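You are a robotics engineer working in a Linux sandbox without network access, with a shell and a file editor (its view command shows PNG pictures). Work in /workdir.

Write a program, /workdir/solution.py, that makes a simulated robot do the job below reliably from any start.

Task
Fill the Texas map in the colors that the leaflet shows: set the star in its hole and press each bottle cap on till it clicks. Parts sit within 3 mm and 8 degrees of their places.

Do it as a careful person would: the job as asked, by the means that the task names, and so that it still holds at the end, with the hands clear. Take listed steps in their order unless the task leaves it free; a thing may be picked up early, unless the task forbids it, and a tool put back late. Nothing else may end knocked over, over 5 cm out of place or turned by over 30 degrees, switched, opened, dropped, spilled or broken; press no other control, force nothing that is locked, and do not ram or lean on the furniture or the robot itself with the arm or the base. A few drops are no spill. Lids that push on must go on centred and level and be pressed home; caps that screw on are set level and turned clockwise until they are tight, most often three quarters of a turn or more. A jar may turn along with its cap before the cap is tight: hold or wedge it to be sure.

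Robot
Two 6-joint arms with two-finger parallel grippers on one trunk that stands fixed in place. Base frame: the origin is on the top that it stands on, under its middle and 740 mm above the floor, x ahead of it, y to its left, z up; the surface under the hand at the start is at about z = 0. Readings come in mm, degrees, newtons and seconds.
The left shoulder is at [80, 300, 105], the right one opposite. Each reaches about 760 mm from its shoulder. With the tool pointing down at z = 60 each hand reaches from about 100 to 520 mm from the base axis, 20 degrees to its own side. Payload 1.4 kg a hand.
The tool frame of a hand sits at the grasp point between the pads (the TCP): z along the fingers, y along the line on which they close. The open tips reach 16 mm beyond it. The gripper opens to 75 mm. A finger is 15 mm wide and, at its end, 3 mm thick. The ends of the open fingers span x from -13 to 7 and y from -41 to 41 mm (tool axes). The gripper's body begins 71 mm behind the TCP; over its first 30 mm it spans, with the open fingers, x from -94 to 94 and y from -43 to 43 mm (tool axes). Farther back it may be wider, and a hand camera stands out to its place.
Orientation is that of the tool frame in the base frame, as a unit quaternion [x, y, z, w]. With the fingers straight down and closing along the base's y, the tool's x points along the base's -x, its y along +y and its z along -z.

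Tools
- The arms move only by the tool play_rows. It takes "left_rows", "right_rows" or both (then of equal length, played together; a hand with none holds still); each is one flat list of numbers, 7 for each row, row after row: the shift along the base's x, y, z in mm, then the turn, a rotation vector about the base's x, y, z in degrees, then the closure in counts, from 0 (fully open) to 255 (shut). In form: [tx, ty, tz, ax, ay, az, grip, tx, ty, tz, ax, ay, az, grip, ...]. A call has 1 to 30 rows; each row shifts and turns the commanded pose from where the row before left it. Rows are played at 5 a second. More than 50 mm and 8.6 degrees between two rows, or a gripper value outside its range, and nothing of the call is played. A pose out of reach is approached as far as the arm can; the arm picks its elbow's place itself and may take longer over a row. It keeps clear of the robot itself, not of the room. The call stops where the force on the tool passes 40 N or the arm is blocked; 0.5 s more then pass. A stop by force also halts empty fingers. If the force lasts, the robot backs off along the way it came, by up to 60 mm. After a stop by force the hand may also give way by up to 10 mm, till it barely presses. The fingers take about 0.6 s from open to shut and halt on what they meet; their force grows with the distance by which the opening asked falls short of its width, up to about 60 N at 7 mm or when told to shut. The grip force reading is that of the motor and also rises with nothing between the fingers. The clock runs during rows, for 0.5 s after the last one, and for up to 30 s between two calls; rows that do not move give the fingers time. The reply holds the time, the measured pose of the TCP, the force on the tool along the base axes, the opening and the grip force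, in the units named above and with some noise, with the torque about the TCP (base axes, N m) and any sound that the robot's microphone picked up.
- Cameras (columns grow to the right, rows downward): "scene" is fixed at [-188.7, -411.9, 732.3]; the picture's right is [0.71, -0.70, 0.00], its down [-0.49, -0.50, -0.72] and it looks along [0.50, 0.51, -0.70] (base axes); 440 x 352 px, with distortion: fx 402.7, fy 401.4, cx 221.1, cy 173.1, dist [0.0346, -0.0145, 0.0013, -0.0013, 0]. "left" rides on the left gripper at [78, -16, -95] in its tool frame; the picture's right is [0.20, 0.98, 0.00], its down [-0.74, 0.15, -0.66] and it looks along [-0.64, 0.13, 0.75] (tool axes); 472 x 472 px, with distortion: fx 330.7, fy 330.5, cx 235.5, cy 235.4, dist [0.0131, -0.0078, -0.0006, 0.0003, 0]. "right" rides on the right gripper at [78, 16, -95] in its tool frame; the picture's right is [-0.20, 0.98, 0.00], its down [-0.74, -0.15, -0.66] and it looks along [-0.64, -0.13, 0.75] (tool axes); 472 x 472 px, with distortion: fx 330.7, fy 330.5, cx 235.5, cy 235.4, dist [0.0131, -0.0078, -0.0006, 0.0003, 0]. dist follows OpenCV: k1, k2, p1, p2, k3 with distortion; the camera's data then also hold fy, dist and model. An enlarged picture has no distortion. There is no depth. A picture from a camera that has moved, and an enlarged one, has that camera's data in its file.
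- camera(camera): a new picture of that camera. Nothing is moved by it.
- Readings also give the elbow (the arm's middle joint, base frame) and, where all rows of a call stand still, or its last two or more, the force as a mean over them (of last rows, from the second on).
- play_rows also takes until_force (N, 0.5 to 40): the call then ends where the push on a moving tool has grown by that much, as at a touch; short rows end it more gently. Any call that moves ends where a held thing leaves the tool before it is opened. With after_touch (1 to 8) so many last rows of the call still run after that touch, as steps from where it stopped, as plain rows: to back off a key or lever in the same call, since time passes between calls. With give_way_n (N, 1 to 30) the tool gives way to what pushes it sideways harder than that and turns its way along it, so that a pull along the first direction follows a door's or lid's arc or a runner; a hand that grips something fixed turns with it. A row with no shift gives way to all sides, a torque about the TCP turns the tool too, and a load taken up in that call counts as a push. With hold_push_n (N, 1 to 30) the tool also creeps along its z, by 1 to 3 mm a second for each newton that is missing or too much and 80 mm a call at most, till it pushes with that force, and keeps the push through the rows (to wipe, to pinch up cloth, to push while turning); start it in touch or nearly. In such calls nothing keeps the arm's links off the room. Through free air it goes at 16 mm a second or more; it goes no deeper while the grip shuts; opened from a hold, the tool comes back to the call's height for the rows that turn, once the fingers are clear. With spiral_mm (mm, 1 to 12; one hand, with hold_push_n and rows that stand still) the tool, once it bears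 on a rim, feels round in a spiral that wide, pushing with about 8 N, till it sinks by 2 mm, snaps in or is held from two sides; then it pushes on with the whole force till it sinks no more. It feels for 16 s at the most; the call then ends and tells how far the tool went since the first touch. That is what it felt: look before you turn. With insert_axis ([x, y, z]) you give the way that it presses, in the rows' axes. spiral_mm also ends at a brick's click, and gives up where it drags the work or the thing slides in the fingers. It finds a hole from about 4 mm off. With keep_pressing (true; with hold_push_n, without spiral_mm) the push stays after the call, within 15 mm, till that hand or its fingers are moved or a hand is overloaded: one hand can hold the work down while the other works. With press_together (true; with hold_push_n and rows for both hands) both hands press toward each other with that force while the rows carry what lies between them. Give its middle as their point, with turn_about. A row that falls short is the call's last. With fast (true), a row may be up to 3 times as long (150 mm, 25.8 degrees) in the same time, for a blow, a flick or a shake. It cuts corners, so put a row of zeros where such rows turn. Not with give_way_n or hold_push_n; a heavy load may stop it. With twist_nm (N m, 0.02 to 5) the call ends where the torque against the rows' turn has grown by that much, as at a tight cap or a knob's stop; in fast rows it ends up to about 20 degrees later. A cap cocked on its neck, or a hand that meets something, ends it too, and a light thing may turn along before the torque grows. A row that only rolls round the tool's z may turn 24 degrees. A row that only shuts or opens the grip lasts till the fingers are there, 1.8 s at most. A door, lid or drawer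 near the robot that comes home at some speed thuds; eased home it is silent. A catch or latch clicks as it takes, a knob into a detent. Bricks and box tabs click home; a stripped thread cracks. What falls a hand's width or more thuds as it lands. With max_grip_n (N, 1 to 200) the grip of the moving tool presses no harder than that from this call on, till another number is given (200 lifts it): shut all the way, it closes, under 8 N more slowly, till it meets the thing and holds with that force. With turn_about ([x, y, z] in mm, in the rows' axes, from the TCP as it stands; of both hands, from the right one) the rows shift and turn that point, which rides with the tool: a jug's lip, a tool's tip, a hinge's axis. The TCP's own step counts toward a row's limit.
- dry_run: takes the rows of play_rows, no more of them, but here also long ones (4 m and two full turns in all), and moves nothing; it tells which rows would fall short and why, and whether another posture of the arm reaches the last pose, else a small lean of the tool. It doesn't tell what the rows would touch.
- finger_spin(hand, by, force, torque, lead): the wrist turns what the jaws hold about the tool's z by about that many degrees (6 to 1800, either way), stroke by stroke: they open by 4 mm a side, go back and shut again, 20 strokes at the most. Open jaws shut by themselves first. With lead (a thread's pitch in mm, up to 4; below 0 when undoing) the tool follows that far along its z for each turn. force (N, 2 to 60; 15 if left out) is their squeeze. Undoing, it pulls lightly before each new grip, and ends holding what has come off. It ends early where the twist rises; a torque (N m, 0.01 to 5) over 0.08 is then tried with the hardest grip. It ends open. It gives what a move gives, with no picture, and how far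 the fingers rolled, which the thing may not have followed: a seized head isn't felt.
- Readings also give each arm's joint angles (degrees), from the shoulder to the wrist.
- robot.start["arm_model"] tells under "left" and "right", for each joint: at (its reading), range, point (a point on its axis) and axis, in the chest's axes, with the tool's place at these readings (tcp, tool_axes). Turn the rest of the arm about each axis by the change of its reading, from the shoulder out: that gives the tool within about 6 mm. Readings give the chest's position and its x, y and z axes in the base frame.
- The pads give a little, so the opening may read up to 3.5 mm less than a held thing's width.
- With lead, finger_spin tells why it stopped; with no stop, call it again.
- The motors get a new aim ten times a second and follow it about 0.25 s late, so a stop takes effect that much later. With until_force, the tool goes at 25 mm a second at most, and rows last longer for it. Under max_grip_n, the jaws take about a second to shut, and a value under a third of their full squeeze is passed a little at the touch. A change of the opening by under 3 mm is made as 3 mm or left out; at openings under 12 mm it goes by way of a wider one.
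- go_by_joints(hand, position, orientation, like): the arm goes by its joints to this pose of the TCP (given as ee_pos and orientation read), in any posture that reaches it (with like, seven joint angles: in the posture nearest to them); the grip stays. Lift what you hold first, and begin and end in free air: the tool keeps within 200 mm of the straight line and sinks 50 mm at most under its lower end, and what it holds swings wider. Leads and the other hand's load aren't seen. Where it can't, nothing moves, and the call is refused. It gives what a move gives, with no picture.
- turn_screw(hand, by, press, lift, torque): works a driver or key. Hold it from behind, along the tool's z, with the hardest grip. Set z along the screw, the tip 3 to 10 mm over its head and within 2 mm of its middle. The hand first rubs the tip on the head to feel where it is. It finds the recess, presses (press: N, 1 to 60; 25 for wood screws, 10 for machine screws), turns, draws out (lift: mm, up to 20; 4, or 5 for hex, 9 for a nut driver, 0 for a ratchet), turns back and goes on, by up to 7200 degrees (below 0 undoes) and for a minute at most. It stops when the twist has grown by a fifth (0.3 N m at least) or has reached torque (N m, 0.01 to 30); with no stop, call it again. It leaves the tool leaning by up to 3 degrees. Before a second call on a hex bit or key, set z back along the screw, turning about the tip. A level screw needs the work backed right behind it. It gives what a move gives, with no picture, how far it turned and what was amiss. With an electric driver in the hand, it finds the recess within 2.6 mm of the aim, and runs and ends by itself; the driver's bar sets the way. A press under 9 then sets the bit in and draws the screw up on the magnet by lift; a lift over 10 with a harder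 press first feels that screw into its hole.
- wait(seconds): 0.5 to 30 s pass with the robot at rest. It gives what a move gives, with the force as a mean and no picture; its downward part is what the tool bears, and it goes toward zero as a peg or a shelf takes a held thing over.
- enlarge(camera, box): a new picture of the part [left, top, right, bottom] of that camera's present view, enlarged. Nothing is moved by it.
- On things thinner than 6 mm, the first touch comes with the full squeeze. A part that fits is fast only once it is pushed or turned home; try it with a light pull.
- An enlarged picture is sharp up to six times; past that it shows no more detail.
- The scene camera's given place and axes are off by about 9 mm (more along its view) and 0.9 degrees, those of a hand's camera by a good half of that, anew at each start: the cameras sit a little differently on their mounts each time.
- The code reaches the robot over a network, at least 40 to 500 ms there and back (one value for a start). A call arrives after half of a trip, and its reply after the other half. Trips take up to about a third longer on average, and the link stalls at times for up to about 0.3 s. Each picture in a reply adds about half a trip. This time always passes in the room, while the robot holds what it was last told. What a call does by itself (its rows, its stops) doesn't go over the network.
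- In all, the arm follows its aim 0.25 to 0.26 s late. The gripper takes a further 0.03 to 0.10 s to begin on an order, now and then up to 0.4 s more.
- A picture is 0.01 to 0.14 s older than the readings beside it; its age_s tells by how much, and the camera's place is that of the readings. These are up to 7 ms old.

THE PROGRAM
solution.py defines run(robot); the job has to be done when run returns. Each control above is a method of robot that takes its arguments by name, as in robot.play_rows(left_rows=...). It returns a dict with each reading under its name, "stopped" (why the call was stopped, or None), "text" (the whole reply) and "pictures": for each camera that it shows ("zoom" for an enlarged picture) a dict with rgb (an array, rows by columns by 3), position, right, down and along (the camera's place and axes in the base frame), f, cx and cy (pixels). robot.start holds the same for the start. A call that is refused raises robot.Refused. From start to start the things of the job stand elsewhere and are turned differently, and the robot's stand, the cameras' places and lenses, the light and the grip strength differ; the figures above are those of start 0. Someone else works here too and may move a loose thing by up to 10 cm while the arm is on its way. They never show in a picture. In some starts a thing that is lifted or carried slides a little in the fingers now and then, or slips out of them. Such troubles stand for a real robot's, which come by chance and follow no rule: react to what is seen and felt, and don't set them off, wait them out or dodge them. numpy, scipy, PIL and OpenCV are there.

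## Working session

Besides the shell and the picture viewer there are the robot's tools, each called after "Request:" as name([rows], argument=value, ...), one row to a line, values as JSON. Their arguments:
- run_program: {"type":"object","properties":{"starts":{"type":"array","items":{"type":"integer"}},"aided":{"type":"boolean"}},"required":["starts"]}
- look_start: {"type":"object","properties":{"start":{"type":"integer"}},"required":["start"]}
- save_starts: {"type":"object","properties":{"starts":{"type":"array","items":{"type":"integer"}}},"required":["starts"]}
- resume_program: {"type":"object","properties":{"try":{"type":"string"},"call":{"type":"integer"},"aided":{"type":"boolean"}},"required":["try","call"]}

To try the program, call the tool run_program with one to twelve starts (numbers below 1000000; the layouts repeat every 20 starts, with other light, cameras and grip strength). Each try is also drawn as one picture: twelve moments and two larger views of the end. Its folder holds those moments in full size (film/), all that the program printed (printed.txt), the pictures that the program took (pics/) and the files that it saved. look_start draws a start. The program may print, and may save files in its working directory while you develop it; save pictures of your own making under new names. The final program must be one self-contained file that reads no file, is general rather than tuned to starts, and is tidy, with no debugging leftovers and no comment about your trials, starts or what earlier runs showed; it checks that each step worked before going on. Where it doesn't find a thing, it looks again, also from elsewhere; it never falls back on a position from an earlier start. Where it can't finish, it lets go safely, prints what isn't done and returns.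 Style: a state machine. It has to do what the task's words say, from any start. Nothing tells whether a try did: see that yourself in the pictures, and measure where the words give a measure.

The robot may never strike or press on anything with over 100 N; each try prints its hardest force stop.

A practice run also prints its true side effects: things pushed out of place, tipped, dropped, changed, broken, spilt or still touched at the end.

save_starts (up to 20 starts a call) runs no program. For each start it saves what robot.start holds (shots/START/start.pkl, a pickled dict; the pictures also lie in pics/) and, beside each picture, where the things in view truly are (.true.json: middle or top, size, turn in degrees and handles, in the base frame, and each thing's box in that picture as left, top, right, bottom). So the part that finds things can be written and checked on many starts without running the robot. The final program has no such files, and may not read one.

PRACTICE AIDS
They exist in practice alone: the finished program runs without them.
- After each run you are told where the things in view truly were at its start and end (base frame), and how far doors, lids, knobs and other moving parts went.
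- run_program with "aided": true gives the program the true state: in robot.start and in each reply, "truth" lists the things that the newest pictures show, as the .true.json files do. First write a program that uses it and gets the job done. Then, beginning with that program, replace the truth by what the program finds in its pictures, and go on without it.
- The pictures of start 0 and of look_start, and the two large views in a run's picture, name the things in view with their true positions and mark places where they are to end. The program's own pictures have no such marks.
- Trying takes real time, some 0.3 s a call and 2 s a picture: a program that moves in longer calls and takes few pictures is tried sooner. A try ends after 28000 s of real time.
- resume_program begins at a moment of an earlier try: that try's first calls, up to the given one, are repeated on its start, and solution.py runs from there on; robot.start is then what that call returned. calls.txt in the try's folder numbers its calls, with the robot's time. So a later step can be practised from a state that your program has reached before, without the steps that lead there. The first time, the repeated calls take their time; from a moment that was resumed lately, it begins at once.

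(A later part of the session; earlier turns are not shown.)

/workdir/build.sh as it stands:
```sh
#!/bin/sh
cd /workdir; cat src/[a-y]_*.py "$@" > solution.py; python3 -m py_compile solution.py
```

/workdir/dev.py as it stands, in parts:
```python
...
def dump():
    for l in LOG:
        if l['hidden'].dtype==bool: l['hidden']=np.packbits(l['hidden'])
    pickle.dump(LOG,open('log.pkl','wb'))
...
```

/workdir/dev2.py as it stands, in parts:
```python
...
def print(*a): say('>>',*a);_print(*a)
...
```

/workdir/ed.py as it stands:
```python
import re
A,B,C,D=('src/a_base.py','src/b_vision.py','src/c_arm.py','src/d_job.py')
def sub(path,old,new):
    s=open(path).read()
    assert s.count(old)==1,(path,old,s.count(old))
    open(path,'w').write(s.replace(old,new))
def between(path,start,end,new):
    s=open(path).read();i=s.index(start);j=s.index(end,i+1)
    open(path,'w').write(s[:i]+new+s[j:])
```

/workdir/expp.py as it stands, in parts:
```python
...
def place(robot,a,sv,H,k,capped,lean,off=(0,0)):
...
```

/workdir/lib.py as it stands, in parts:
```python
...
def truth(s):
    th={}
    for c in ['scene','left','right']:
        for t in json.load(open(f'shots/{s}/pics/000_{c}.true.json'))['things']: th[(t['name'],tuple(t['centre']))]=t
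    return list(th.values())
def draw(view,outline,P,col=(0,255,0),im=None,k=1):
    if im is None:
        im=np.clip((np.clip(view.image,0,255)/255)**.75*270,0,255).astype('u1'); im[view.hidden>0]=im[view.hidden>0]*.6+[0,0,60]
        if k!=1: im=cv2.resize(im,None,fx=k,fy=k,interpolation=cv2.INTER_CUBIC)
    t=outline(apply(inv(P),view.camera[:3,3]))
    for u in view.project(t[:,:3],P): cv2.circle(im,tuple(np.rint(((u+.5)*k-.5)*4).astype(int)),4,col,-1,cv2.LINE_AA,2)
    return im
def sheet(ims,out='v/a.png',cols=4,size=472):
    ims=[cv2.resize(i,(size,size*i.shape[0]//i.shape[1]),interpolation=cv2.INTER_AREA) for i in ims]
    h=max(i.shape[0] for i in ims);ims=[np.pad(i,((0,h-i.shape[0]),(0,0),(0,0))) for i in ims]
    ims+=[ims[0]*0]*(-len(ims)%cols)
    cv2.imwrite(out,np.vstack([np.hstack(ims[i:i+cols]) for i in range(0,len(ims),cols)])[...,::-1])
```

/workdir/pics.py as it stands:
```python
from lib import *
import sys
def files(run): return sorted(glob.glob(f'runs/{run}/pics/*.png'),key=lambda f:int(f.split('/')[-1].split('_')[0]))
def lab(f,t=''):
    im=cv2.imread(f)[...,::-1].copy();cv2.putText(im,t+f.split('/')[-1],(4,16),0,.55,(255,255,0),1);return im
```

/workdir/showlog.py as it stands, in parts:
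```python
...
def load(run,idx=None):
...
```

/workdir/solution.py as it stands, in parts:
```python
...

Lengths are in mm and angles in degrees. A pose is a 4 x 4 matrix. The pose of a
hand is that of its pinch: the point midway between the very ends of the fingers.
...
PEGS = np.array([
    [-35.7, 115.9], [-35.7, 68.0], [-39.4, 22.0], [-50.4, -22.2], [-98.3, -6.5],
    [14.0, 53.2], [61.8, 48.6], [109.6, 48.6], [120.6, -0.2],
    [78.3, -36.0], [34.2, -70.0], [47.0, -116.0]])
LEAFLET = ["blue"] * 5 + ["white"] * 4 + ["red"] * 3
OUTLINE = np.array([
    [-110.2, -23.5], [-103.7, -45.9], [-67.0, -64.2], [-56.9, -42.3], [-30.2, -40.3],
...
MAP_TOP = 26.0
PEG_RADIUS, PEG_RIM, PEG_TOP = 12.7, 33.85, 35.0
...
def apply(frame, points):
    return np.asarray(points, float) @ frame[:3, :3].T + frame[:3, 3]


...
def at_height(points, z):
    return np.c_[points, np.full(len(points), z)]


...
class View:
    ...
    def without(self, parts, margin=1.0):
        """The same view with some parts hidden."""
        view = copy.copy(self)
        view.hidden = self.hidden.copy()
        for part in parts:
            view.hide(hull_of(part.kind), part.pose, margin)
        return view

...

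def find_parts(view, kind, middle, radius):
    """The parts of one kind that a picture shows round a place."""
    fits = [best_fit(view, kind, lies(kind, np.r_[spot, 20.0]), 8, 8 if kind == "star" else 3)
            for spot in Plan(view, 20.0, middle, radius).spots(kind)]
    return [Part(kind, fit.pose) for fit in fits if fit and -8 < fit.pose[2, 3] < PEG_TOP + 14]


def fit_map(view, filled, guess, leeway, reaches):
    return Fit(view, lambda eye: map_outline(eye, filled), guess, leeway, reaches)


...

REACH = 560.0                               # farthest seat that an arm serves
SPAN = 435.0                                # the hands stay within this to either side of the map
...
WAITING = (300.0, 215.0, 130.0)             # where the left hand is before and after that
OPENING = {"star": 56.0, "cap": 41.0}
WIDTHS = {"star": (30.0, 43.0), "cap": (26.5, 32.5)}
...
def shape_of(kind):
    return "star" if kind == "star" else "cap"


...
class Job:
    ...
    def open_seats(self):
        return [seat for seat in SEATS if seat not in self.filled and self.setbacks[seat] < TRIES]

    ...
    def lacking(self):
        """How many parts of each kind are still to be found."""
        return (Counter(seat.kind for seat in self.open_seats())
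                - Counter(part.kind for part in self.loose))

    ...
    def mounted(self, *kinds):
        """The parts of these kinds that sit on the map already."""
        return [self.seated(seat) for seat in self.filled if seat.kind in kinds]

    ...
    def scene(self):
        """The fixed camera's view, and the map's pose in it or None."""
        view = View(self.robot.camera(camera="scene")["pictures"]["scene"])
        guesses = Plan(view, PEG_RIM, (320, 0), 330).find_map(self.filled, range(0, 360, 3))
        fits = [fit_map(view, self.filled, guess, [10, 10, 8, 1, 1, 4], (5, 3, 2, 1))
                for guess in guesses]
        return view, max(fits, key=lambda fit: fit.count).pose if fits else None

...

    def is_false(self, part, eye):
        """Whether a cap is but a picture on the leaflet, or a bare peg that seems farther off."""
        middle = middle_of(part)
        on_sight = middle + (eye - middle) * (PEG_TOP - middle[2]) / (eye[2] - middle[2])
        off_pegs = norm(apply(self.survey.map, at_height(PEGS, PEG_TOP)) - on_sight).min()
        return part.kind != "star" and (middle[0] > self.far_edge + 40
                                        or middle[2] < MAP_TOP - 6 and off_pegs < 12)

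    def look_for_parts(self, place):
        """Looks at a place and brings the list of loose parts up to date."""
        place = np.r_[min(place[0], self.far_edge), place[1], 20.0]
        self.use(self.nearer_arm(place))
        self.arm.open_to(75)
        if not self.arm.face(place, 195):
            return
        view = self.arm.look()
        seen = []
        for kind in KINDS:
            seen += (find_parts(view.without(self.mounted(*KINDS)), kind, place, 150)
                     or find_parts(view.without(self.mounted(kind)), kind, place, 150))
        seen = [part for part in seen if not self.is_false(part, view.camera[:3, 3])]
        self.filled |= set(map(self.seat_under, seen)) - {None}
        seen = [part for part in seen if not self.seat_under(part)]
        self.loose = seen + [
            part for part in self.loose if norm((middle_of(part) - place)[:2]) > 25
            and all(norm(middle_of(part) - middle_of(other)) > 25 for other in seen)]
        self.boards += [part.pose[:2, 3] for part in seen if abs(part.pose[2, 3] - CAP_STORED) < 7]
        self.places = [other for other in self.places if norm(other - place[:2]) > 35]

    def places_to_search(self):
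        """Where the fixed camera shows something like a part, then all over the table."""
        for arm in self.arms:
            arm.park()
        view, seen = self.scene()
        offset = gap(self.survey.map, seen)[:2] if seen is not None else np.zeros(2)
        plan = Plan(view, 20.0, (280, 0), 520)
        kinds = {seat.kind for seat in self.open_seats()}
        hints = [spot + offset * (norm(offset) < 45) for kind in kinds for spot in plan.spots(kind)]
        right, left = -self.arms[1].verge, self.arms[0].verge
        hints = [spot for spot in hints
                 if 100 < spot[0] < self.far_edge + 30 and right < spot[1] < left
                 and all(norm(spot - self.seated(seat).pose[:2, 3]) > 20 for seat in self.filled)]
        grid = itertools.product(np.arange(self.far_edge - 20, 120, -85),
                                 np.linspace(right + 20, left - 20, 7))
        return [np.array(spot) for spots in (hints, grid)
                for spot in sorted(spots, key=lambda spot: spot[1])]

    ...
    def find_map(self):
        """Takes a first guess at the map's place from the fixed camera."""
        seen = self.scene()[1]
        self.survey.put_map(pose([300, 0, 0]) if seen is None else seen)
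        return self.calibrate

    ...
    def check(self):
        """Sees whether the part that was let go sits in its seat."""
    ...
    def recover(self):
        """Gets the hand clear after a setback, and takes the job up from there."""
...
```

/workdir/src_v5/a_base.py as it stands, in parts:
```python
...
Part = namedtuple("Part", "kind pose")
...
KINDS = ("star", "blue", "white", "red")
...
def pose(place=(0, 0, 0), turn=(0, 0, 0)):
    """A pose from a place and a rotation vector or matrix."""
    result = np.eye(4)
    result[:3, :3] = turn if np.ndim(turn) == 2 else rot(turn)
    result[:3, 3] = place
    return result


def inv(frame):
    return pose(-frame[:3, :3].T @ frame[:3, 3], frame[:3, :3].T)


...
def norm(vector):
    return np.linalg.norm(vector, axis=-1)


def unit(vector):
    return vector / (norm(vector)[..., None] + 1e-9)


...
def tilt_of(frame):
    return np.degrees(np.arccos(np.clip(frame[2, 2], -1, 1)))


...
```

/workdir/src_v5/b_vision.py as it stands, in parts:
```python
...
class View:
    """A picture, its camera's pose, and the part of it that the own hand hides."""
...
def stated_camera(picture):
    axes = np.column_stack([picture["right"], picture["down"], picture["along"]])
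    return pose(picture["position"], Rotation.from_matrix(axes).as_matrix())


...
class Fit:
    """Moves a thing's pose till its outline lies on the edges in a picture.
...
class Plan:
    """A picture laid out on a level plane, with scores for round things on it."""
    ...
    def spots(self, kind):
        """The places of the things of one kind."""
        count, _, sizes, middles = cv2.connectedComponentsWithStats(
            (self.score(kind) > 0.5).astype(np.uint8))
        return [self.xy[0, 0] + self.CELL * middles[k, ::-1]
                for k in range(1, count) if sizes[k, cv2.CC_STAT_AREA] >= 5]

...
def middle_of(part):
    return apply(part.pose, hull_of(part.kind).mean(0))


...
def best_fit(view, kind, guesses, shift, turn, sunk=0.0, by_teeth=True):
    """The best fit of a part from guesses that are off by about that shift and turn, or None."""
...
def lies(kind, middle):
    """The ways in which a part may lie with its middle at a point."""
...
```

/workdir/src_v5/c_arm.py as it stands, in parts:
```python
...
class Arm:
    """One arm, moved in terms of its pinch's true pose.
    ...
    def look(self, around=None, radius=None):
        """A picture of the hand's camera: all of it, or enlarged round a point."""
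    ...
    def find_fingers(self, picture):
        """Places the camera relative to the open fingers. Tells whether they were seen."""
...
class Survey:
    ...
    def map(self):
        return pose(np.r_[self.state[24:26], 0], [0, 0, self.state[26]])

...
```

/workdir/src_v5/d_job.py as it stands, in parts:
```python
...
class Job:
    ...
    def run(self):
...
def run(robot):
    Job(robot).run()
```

View /workdir/v/a.png

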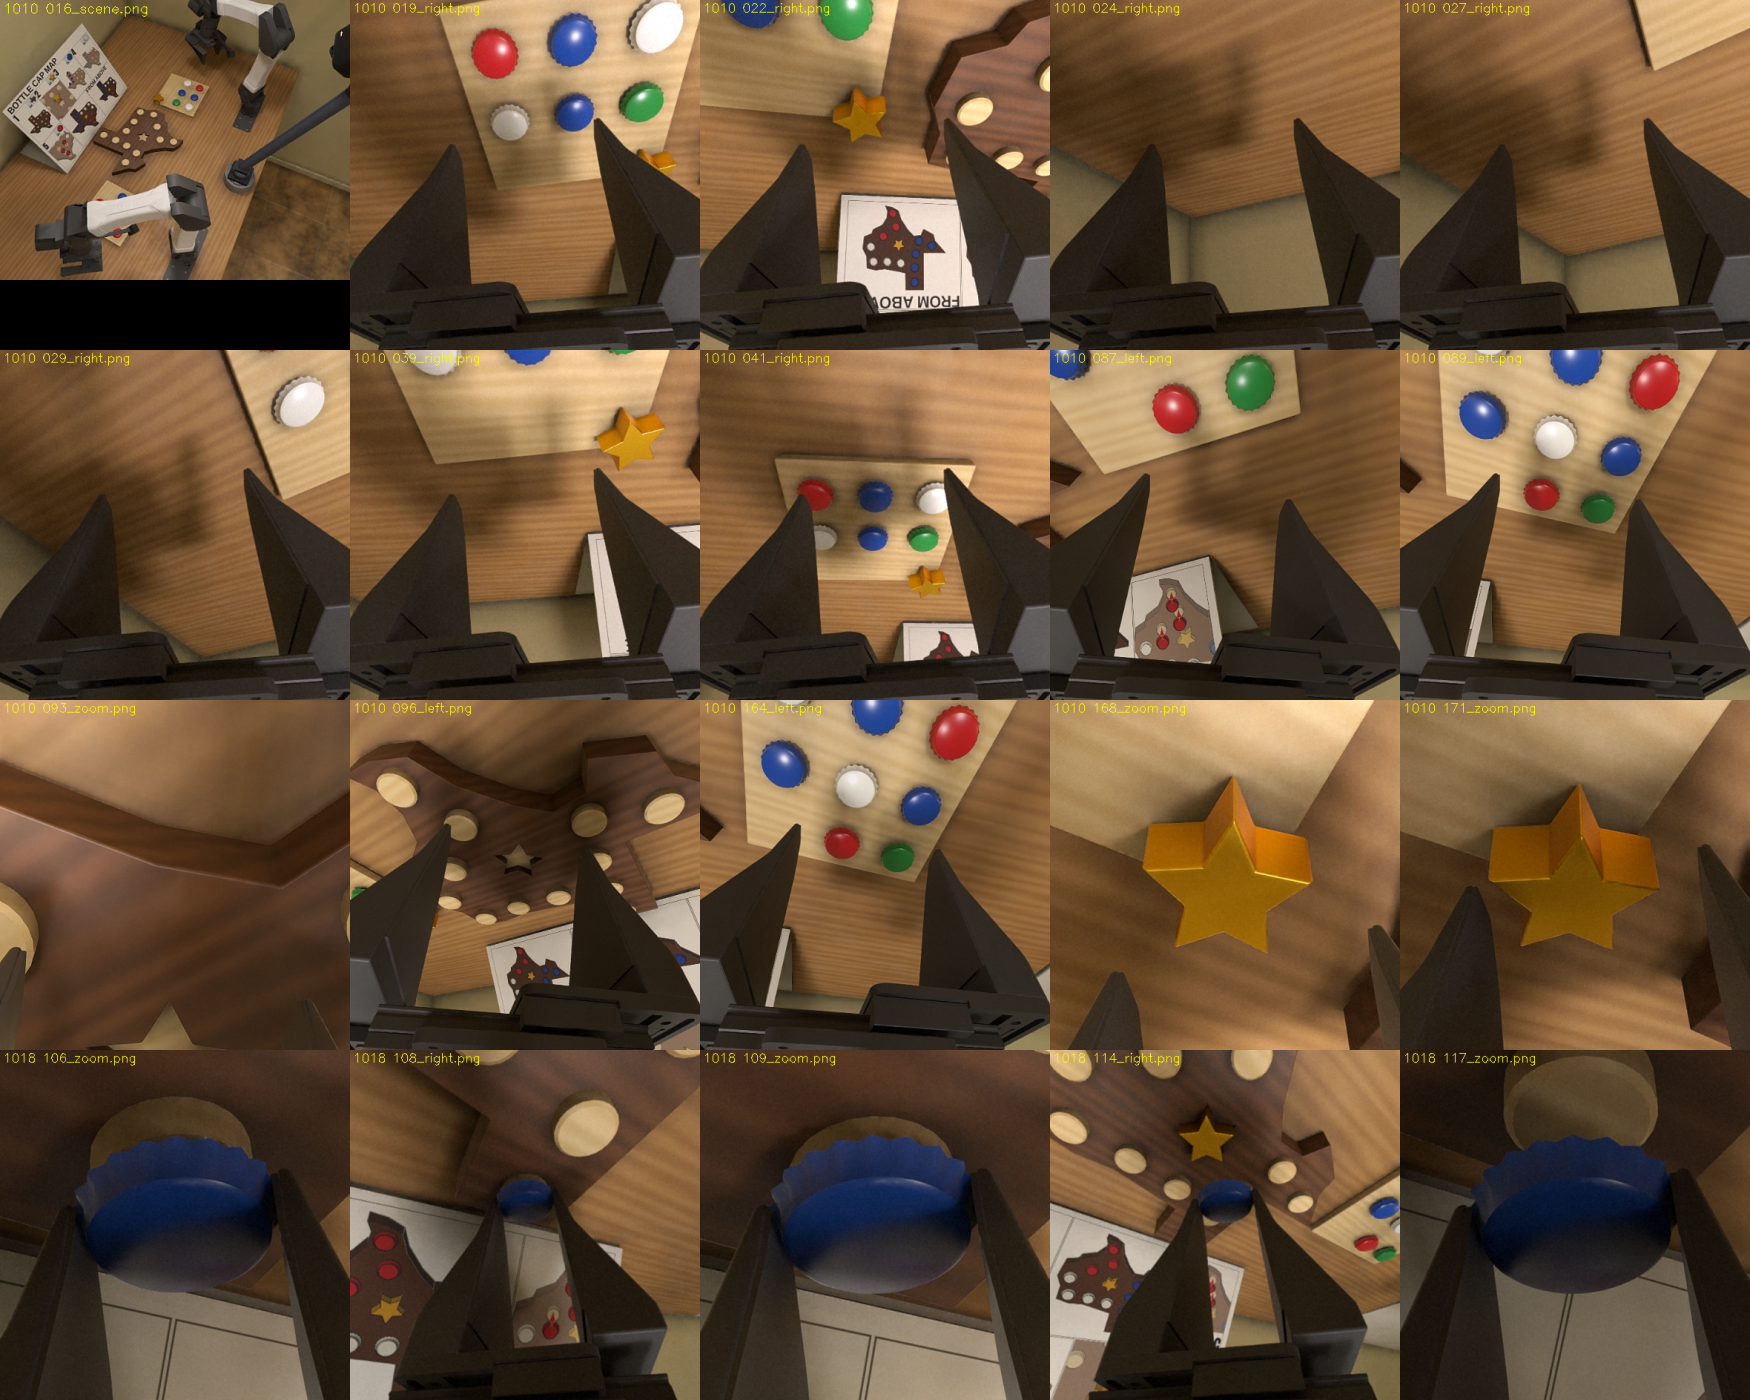

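```bash
cd /workdir && nproc && cat > phantoms.py <<'E'
from pics import *
from multiprocessing import Pool
def pic(f):
    j=json.load(open(f[:-4]+'.json'));j['rgb']=cv2.imread(f)[...,::-1];return j
class R:
    def __init__(s,st): s.start=st
    def camera(s,camera): return {'text':'','pictures':{camera:s.pic}}
def one(run):
    s=int(run.split('start')[1]);st=pickle.load(open('shots/0/start.pkl','rb'));r=R(st)
    arms={}
    F=files(run)
    for side in ('left','right'):
        a=Arm(r,side);a.find_fingers(pic([f for f in F if f.endswith(f'000_{side}.png')][0]));arms[side]=a
    T=truth(s%20);out=[]
    first=next(i for i,f in enumerate(F) if 'zoom' in f)
    k=max(i for i,f in enumerate(F[:first]) if 'scene' in f)
    for f in F[k+1:first]:
        side=f.split('_')[-1][:-4];a=arms[side];r.pic=pic(f);cam=stated_camera(r.pic)
        Arm.pinch=property(lambda self:cam@inv(self.mount));a.width=74.
        v=a.look();c=cam[:3,3];ray=cam[:3,:3]@unit(np.array([0,-.28,1]));place=c+ray*(20-c[2])/ray[2]
        for kind in KINDS:
            for spot in Plan(v,20.,place,150).spots(kind):
                fit=best_fit(v,kind,lies(kind,np.r_[spot,20.]),8,8 if kind=='star' else 3)
                if not fit or not -8<fit.pose[2,3]<49: continue
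                m=middle_of(Part(kind,fit.pose))
                d=min([norm(np.array(t['centre'])-m) for t in T if kind in t['name']]+[999])
                out.append((run,f,kind,m,tilt_of(fit.pose),fit.share,fit.count,norm((m-place)[:2]),d,fit.pose,norm(spot-m[:2])))
    return out
if __name__=='__main__':
    runs=[r.split('/')[-1] for r in sorted(glob.glob('runs/029_*')+glob.glob('runs/030_*'))]
    with Pool(4,maxtasksperchild=1) as p: O=sum(p.map(one,runs,1),[])
    pickle.dump(O,open('phantoms.pkl','wb'))
E
time python3 phantoms.py && python3 - <<'E'
from pics import *
O=pickle.load(open('phantoms.pkl','rb'))
for kind in KINDS:
    G=[o for o in O if o[2]==kind and o[8]<28]
    print(kind,len(G),'share',np.percentile([o[5] for o in G],[0,5,20,50]),'count',np.percentile([o[6] for o in G],[0,5,20,50]),'far',np.percentile([o[7] for o in G],[50,80,95,100]))
for o in O:
    if o[8]>=28: print(o[0][-4:],o[1].split('/')[-1],o[2],o[3].round(),'tilt %.0f share %.2f count %d far %.0f err %.0f'%o[4:9])
E
```

```text
2
star 49 share [0.73 0.79 0.88 0.93] count [ 35.   53.4  76.4 100. ] far [ 90.76 119.21 158.1  186.08]
blue 167 share [0.96 0.98 0.99 1.  ] count [39.  58.3 85.2 95. ] far [ 56.25  86.88 115.57 174.92]
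white 132 share [0.93 0.96 0.98 1.  ] count [31.  50.1 78.  93. ] far [ 62.55  89.94 115.09 150.67]
red 89 share [0.97 0.98 0.99 1.  ] count [43.  49.4 73.2 93. ] far [ 75.56 110.69 120.15 166.44]
1000 022_right.png blue [ 273. -258.   20.] tilt 2 share 0.99 count 91 far 54 err 491
1000 025_right.png blue [ 280. -254.   11.] tilt 4 share 1.00 count 60 far 61 err 487
1000 025_right.png blue [ 329. -252.   22.] tilt 2 share 0.97 count 87 far 12 err 483
1001 030_left.png blue [323. 188.  21.] tilt 5 share 1.00 count 95 far 3 err 71
1001 030_left.png white [276. 186.   5.] tilt 3 share 1.00 count 105 far 45 err 77
1001 033_left.png blue [327. 186.  20.] tilt 3 share 1.00 count 99 far 120 err 75
1001 033_left.png white [275. 186.  22.] tilt 2 share 0.99 count 97 far 106 err 76
1002 029_right.png white [446.  23.  -2.] tilt 6 share 0.99 count 90 far 166 err 274
1002 031_right.png white [ 515. -184.   12.] tilt 145 share 1.00 count 49 far 145 err 228
1002 034_right.png white [414.  80.   1.] tilt 7 share 1.00 count 101 far 179 err 209
1002 036_right.png white [402.  84.   6.] tilt 6 share 0.98 count 99 far 141 err 198
1002 043_right.png white [339.  84.  12.] tilt 6 share 1.00 count 101 far 91 err 162
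1002 043_right.png white [363. 145.  12.] tilt 6 share 1.00 count 103 far 120 err 127
1003 022_right.png white [ 287. -137.   -0.] tilt 12 share 1.00 count 61 far 172 err 165
1007 029_left.png white [272. 229.  27.] tilt 1 share 1.00 count 92 far 5 err 73
1009 047_right.png white [ 547. -206.   16.] tilt 144 share 0.96 count 101 far 146 err 245
1010 072_left.png red [614. 181.  24.] tilt 172 share 0.86 count 56 far 123 err 257
1010 084_left.png red [582. 141.  23.] tilt 164 share 0.83 count 45 far 166 err 248
1011 051_right.png white [ 212. -245.   27.] tilt 3 share 1.00 count 99 far 104 err 126
1017 034_left.png red [221. 456.  12.] tilt 0 share 1.00 count 95 far 16 err 119
1018 027_left.png white [352.  18.   2.] tilt 5 share 1.00 count 102 far 196 err 210
real	0m41.102s
user	1m16.376s
sys	0m3.103s
```

```bash
cd /workdir && cat > ph2.py <<'E'
from phantoms import *
import phantoms
run='030_start1010';F=files(run)
j=pic([f for f in F if '/093_' in f][0]);v=View(j);c=v.camera[:3,3];ray=v.camera[:3,:3]@np.r_[(v.size/2-v.centre)/v.focal,1]
for z in (10,20,30,45): print(c+ray*(z-c[2])/ray[2])
st=pickle.load(open('shots/0/start.pkl','rb'));r=R(st);arms={}
for side in ('left','right'):
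    a=Arm(r,side);a.find_fingers(pic([f for f in F if f.endswith(f'000_{side}.png')][0]));arms[side]=a
ims=[]
for f in F:
    n=int(f.split('/')[-1][:3])
    if not 19<=n<=89: continue
    side=f.split('_')[-1][:-4];a=arms[side];r.pic=pic(f);cam=stated_camera(r.pic)
    Arm.pinch=property(lambda self:cam@inv(self.mount));a.width=74.
    v=a.look();c=cam[:3,3];ray=cam[:3,:3]@unit(np.array([0,-.28,1]));place=c+ray*(20-c[2])/ray[2]
    for spot in Plan(v,20.,place,150).spots('star'):
        fits=[Fit(v,star_outline,g,[8]*6,(6,6,4.5,3,2,1.2,.8)) for g in lies('star',np.r_[spot,20.])]
        b=max(fits,key=lambda f:f.share*(f.count>=30));print(n,place[:2],spot,b.pose[:3,3],'%.2f'%b.share,b.count,round(tilt_of(b.pose)))
        if b.share>.5 and b.pose[1,3]>-100: ims.append(draw(v,star_outline,b.pose))
sheet(ims[:8],cols=4,size=400)
E
python3 ph2.py
```

```text
[313.21  19.89  10.  ]
[309.55  22.78  20.  ]
[305.89  25.68  30.  ]
[300.41  30.02  45.  ]
22 [ 367.31 -186.75] [ 377.55 -197.06] [ 381.87 -195.92   -0.16] 0.88 96 5
39 [ 380.71 -264.02] [ 379.16 -189.74] [ 381.91 -187.47    3.39] 0.94 102 5
41 [ 216.35 -261.84] [ 349.92 -210.11] [ 382.76 -198.37   -9.63] 0.93 55 4
46 [ 390.57 -135.19] [ 379.26 -196.85] [ 379.47 -197.69    5.71] 0.96 105 5
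48 [ 306.1  -137.34] [ 371.36 -207.07] [ 381.14 -204.71    0.2 ] 0.95 73 5
54 [ 149.7  -138.92] [260.56 -92.35] [267.27 -83.1   -1.12] 0.45 36 27
66 [160.75  -4.22] [229.   -69.72] [240.09 -70.21   2.29] 0.41 40 13
76 [321.81 153.13] [311.6   28.72] [330.03  -8.33 -37.  ] 0.55 80 50
79 [232.79 152.51] [311.82  36.38] [318.5   23.89  -2.97] 0.66 48 40
79 [232.79 152.51] [347.17 137.51] [362.75 139.41   6.19] 0.41 32 16
```

View /workdir/v/a.png

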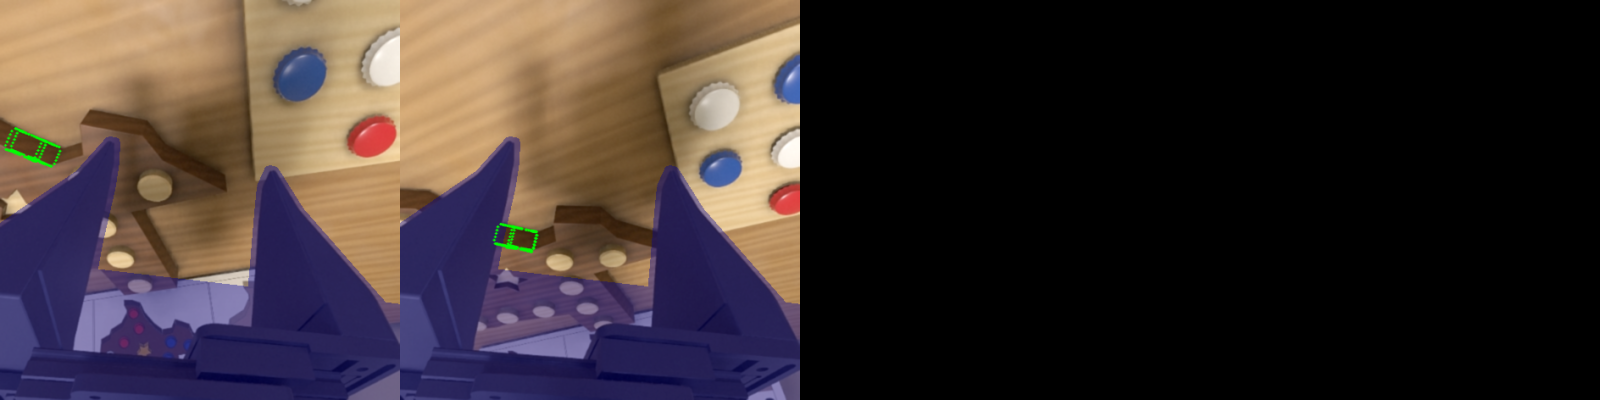

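```bash
cd /workdir && python3 - <<'E'
from ed import *
between(B,'def find_parts(','def fit_map(','''def find_parts(view, kind, middle, radius=125.0):
    """The parts of one kind that a picture shows near a place; farther off it is not trusted."""
    fits = [best_fit(view, kind, lies(kind, np.r_[spot, 20.0]), 8, 8 if kind == "star" else 3)
            for spot in Plan(view, 20.0, middle, radius + 25).spots(kind)]
    return [Part(kind, fit.pose) for fit in fits if fit and -8 < fit.pose[2, 3] < PEG_TOP + 14
            and norm(fit.pose[:2, 3] - middle[:2]) < radius]


''')
sub(D,'''            seen += (find_parts(view.without(self.mounted(*KINDS)), kind, place, 150)
                     or find_parts(view.without(self.mounted(kind)), kind, place, 150))
''','''            seen += (find_parts(view.without(self.mounted(*KINDS)), kind, place)
                     or find_parts(view.without(self.mounted(kind)), kind, place))
''')
sub(D,'''REACH = 560.0   ''','''AHEAD = (300.0, 0.0, 0.0)                   # the middle of both arms' reach, where searches begin
REACH = 560.0   ''')
sub(D,"Plan(view, PEG_RIM, (320, 0), 330)","Plan(view, PEG_RIM, AHEAD, 350)")
sub(D,"Plan(view, 20.0, (280, 0), 520)","Plan(view, 20.0, AHEAD, 520)")
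sub(D,"pose([300, 0, 0]) if seen is None","pose(AHEAD) if seen is None")
sub(A,'''Lengths are in mm and angles in degrees.''','''The fixed camera tells where to look; the hands' cameras guide every grip and every
placing, by fitting the parts' outlines to the edges in their pictures. For each seat
the states run: choose, approach, close_in, grasp, carry, align, enter, set_star or
press_cap, check. A step that goes amiss raises Setback, which leads to recover.

Lengths are in mm and angles in degrees.''')
sub(A,'''LEAFLET = ["blue"] * 5 + ["white"] * 4 + ["red"] * 3
''','''LEAFLET = ["blue"] * 5 + ["white"] * 4 + ["red"] * 3   # the kit's colour for each peg
''')
E
./build.sh; awk 'length>100{print FILENAME": "FNR": "$0}' src/*.py; grep -n "#" solution.py | cut -c1-130; head -12 solution.py; grep -n -B3 "^# -----" solution.py | head -50
```

```text
19:# ---------------------------------------------------------------- the parts
21:# The map's own frame: x east, y north, z up from the table.
26:LEAFLET = ["blue"] * 5 + ["white"] * 4 + ["red"] * 3   # the kit's colour for each peg
40:CAP_SKIRT, CAP_CROWN = (15.53, 0.0), (13.66, 5.72)  # radius and height of the two rims
41:CAP_CREASE = (13.7, 5.5)                            # where the crown meets the fluted skirt
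42:CAP_HOME = 31.8                                     # foot of a cap that is pressed home
43:CAP_STORED = 17.0                                   # foot of a cap on a peg board
46:# A part is a thing with the pose of its foot; a seat is a part's place on the map.
47:# The seats are in the leaflet's order.
54:# Weights of red, green and blue that make a thing stand out from the wood, and the
55:# weight of any other change of colour: the caps are glossy and mirror what is near.
61:# One finger in the pinch's frame, y measured outward from its pad.
72:# ---------------------------------------------------------------- geometry
147:# ---------------------------------------------------------------- pictures
230:# ---------------------------------------------------------------- outlines
231:# An outline is a table with a row for each sample of an edge that an eye sees:
232:# its point, its tangent (the thing lies to its left), its tint and its roughness in mm.
342:# ---------------------------------------------------------------- fitting
554:# ---------------------------------------------------------------- the arms
557:CRUISE = 55.0       # height at which the fingers, or what they hold, clear all parts
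558:AMPLE = 4.0         # degrees of room to a joint's limit
559:TOUCH = 9.0         # newtons of load that the joints' friction does not explain
623:        self.verge = abs(self.base[1]) + 25     # how far out to its own side the hand may go
649:    # ---- planning
657:        room[2] = (room[2] - 12) / 2    # a straight elbow cannot be steered
658:        room[3] /= 3.5                  # the wrist can meet its stop well before it reads so
700:    # ---- moving
799:    # ---- looking
889:# ---------------------------------------------------------------- grips
890:# A grip is the pinch's pose in the frame of the part that it takes.
892:AHEAD = (300.0, 0.0, 0.0)                   # the middle of both arms' reach, where searches begin
893:REACH = 560.0                               # farthest seat that an arm serves
894:SPAN = 435.0                                # the hands stay within this to either side of the map
895:MEETING = (280.0, 0.0, 250.0)               # where a cap passes from one hand to the other
896:WAITING = (300.0, 215.0, 130.0)             # where the left hand is before and after that
901:TRIES = 8                                   # setbacks allowed for each seat
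942:        self.things = np.array(things, float)   # rows of x, y, radius and top
991:# ---------------------------------------------------------------- the job
1000:        self.arm = self.arms[0]     # the arm at work; the other one is parked
1001:        self.far_edge = np.inf      # the leaflet stands behind this x
1002:        self.loose = []             # the parts seen lying about
1003:        self.boards = []            # the places where caps were seen on their boards
1004:        self.places = []            # the places still to look at
1005:        self.filled = set()         # the seats in which a part was seen to sit
1006:        self.clicked = set()        # the seats on which a cap was heard to click
1007:        self.setbacks = Counter()   # how often each seat was missed
1008:        self.troubles = []          # where the part was at each setback
1023:    # ---- what the states share
1302:    # ---- the states
"""Fills the Texas bottle cap map: the star first, then the blue, white and red caps.

The fixed camera tells where to look; the hands' cameras guide every grip and every
placing, by fitting the parts' outlines to the edges in their pictures. For each seat
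the states run: choose, approach, close_in, grasp, carry, align, enter, set_star or
press_cap, check. A step that goes amiss raises Setback, which leads to recover.

Lengths are in mm and angles in degrees. A pose is a 4 x 4 matrix. The pose of a
hand is that of its pinch: the point midway between the very ends of the fingers.
"""
import copy
import itertools
16-import numpy as np
17-from scipy.spatial.transform import Rotation
18-
19:# ---------------------------------------------------------------- the parts
--
69-DOWN = np.diag([-1.0, 1.0, -1.0])
70-
71-
72:# ---------------------------------------------------------------- geometry
--
144-    return np.roll(ring(20), -5, axis=0)[::2, :2] * np.tile(radii, 5)[:, None]
145-
146-
147:# ---------------------------------------------------------------- pictures
--
227-    return pose(picture["position"], Rotation.from_matrix(axes).as_matrix())
228-
229-
230:# ---------------------------------------------------------------- outlines
--
339-    return np.vstack(parts)
340-
341-
342:# ---------------------------------------------------------------- fitting
--
551-                return fit
552-    return None
553-
554:# ---------------------------------------------------------------- the arms
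--
886-
887-
888-
889:# ---------------------------------------------------------------- grips
--
988-    return max(itertools.product(pinches, grips), key=room)
989-
990-
991:# ---------------------------------------------------------------- the job
```

```bash
cd /workdir && python3 - <<'E'
from ed import *
between(D,'        kinds = {seat.kind for seat in self.open_seats()}','        grid = itertools.product(','''        offset = offset * (norm(offset) < 45)
        right, left = -self.arms[1].verge, self.arms[0].verge
        hints = [spot for kind in KINDS if kind in self.lacking()
                 for spot in np.reshape(plan.spots(kind), (-1, 2)) + offset
                 if 100 < spot[0] < self.far_edge + BEYOND[shape_of(kind)]
                 and right < spot[1] < left
                 and all(norm(spot - part.pose[:2, 3]) > 20 for part in self.mounted(*KINDS))]
''')
between(D,'    def is_false(self','    def look_for_parts','''    def is_false(self, part, eye):
        """Whether a part is but a picture on the leaflet, or a bare peg that seems farther off."""
        middle = middle_of(part)
        on_sight = middle + (eye - middle) * (PEG_TOP - middle[2]) / (eye[2] - middle[2])
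        off_pegs = norm(apply(self.survey.map, at_height(PEGS, PEG_TOP)) - on_sight).min()
        return (middle[0] > self.far_edge + BEYOND[shape_of(part.kind)]
                or part.kind != "star" and middle[2] < MAP_TOP - 6 and off_pegs < 12)

''')
sub(D,'''OPENING = {''','''BEYOND = {"star": 120.0, "cap": 40.0}       # how far behind the map parts are looked for
OPENING = {''')
for p in (A,B,C):
    s=open(p).read().rstrip('\n')+'\n\n\n';open(p,'w').write(s)
s=open(D).read().lstrip('\n');open(D,'w').write(s)
E
./build.sh; awk 'length>100{print FILENAME": "FNR": "$0}' src/*.py; grep -n -A22 "def places_to_search" solution.py; grep -n -B3 "^# ------.*\(the arms\|grips\|pictures\)" solution.py; rm -rf src_v6; cp -r src src_v6; md5sum solution.py
```

```text
1231:    def places_to_search(self):
1232-        """Where the fixed camera shows something like a part, then all over the table."""
1233-        for arm in self.arms:
1234-            arm.park()
1235-        view, seen = self.scene()
1236-        offset = gap(self.survey.map, seen)[:2] if seen is not None else np.zeros(2)
1237-        plan = Plan(view, 20.0, AHEAD, 520)
1238-        offset = offset * (norm(offset) < 45)
1239-        right, left = -self.arms[1].verge, self.arms[0].verge
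1240-        hints = [spot for kind in KINDS if kind in self.lacking()
1241-                 for spot in np.reshape(plan.spots(kind), (-1, 2)) + offset
1242-                 if 100 < spot[0] < self.far_edge + BEYOND[shape_of(kind)]
1243-                 and right < spot[1] < left
1244-                 and all(norm(spot - part.pose[:2, 3]) > 20 for part in self.mounted(*KINDS))]
1245-        grid = itertools.product(np.arange(self.far_edge - 20, 120, -85),
1246-                                 np.linspace(right + 20, left - 20, 7))
1247-        return [np.array(spot) for spots in (hints, grid)
1248-                for spot in sorted(spots, key=lambda spot: spot[1])]
1249-
1250-    def free_spot(self):
1251-        """A bare place on the table that both arms reach."""
1252-        def clearance(spot):
1253-            return min(clutter.clearance(np.r_[spot, -99.0][None]) - 45, norm(spot) - 135,
144-    return np.roll(ring(20), -5, axis=0)[::2, :2] * np.tile(radii, 5)[:, None]
145-
146-
147:# ---------------------------------------------------------------- pictures
--
552-    return None
553-
554-
555:# ---------------------------------------------------------------- the arms
--
886-            each.errors = state[12 * index:12 * index + 12]
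887-
888-
889:# ---------------------------------------------------------------- grips
d292f8a40121fe0a4f5f69c444c0768c  solution.py
```

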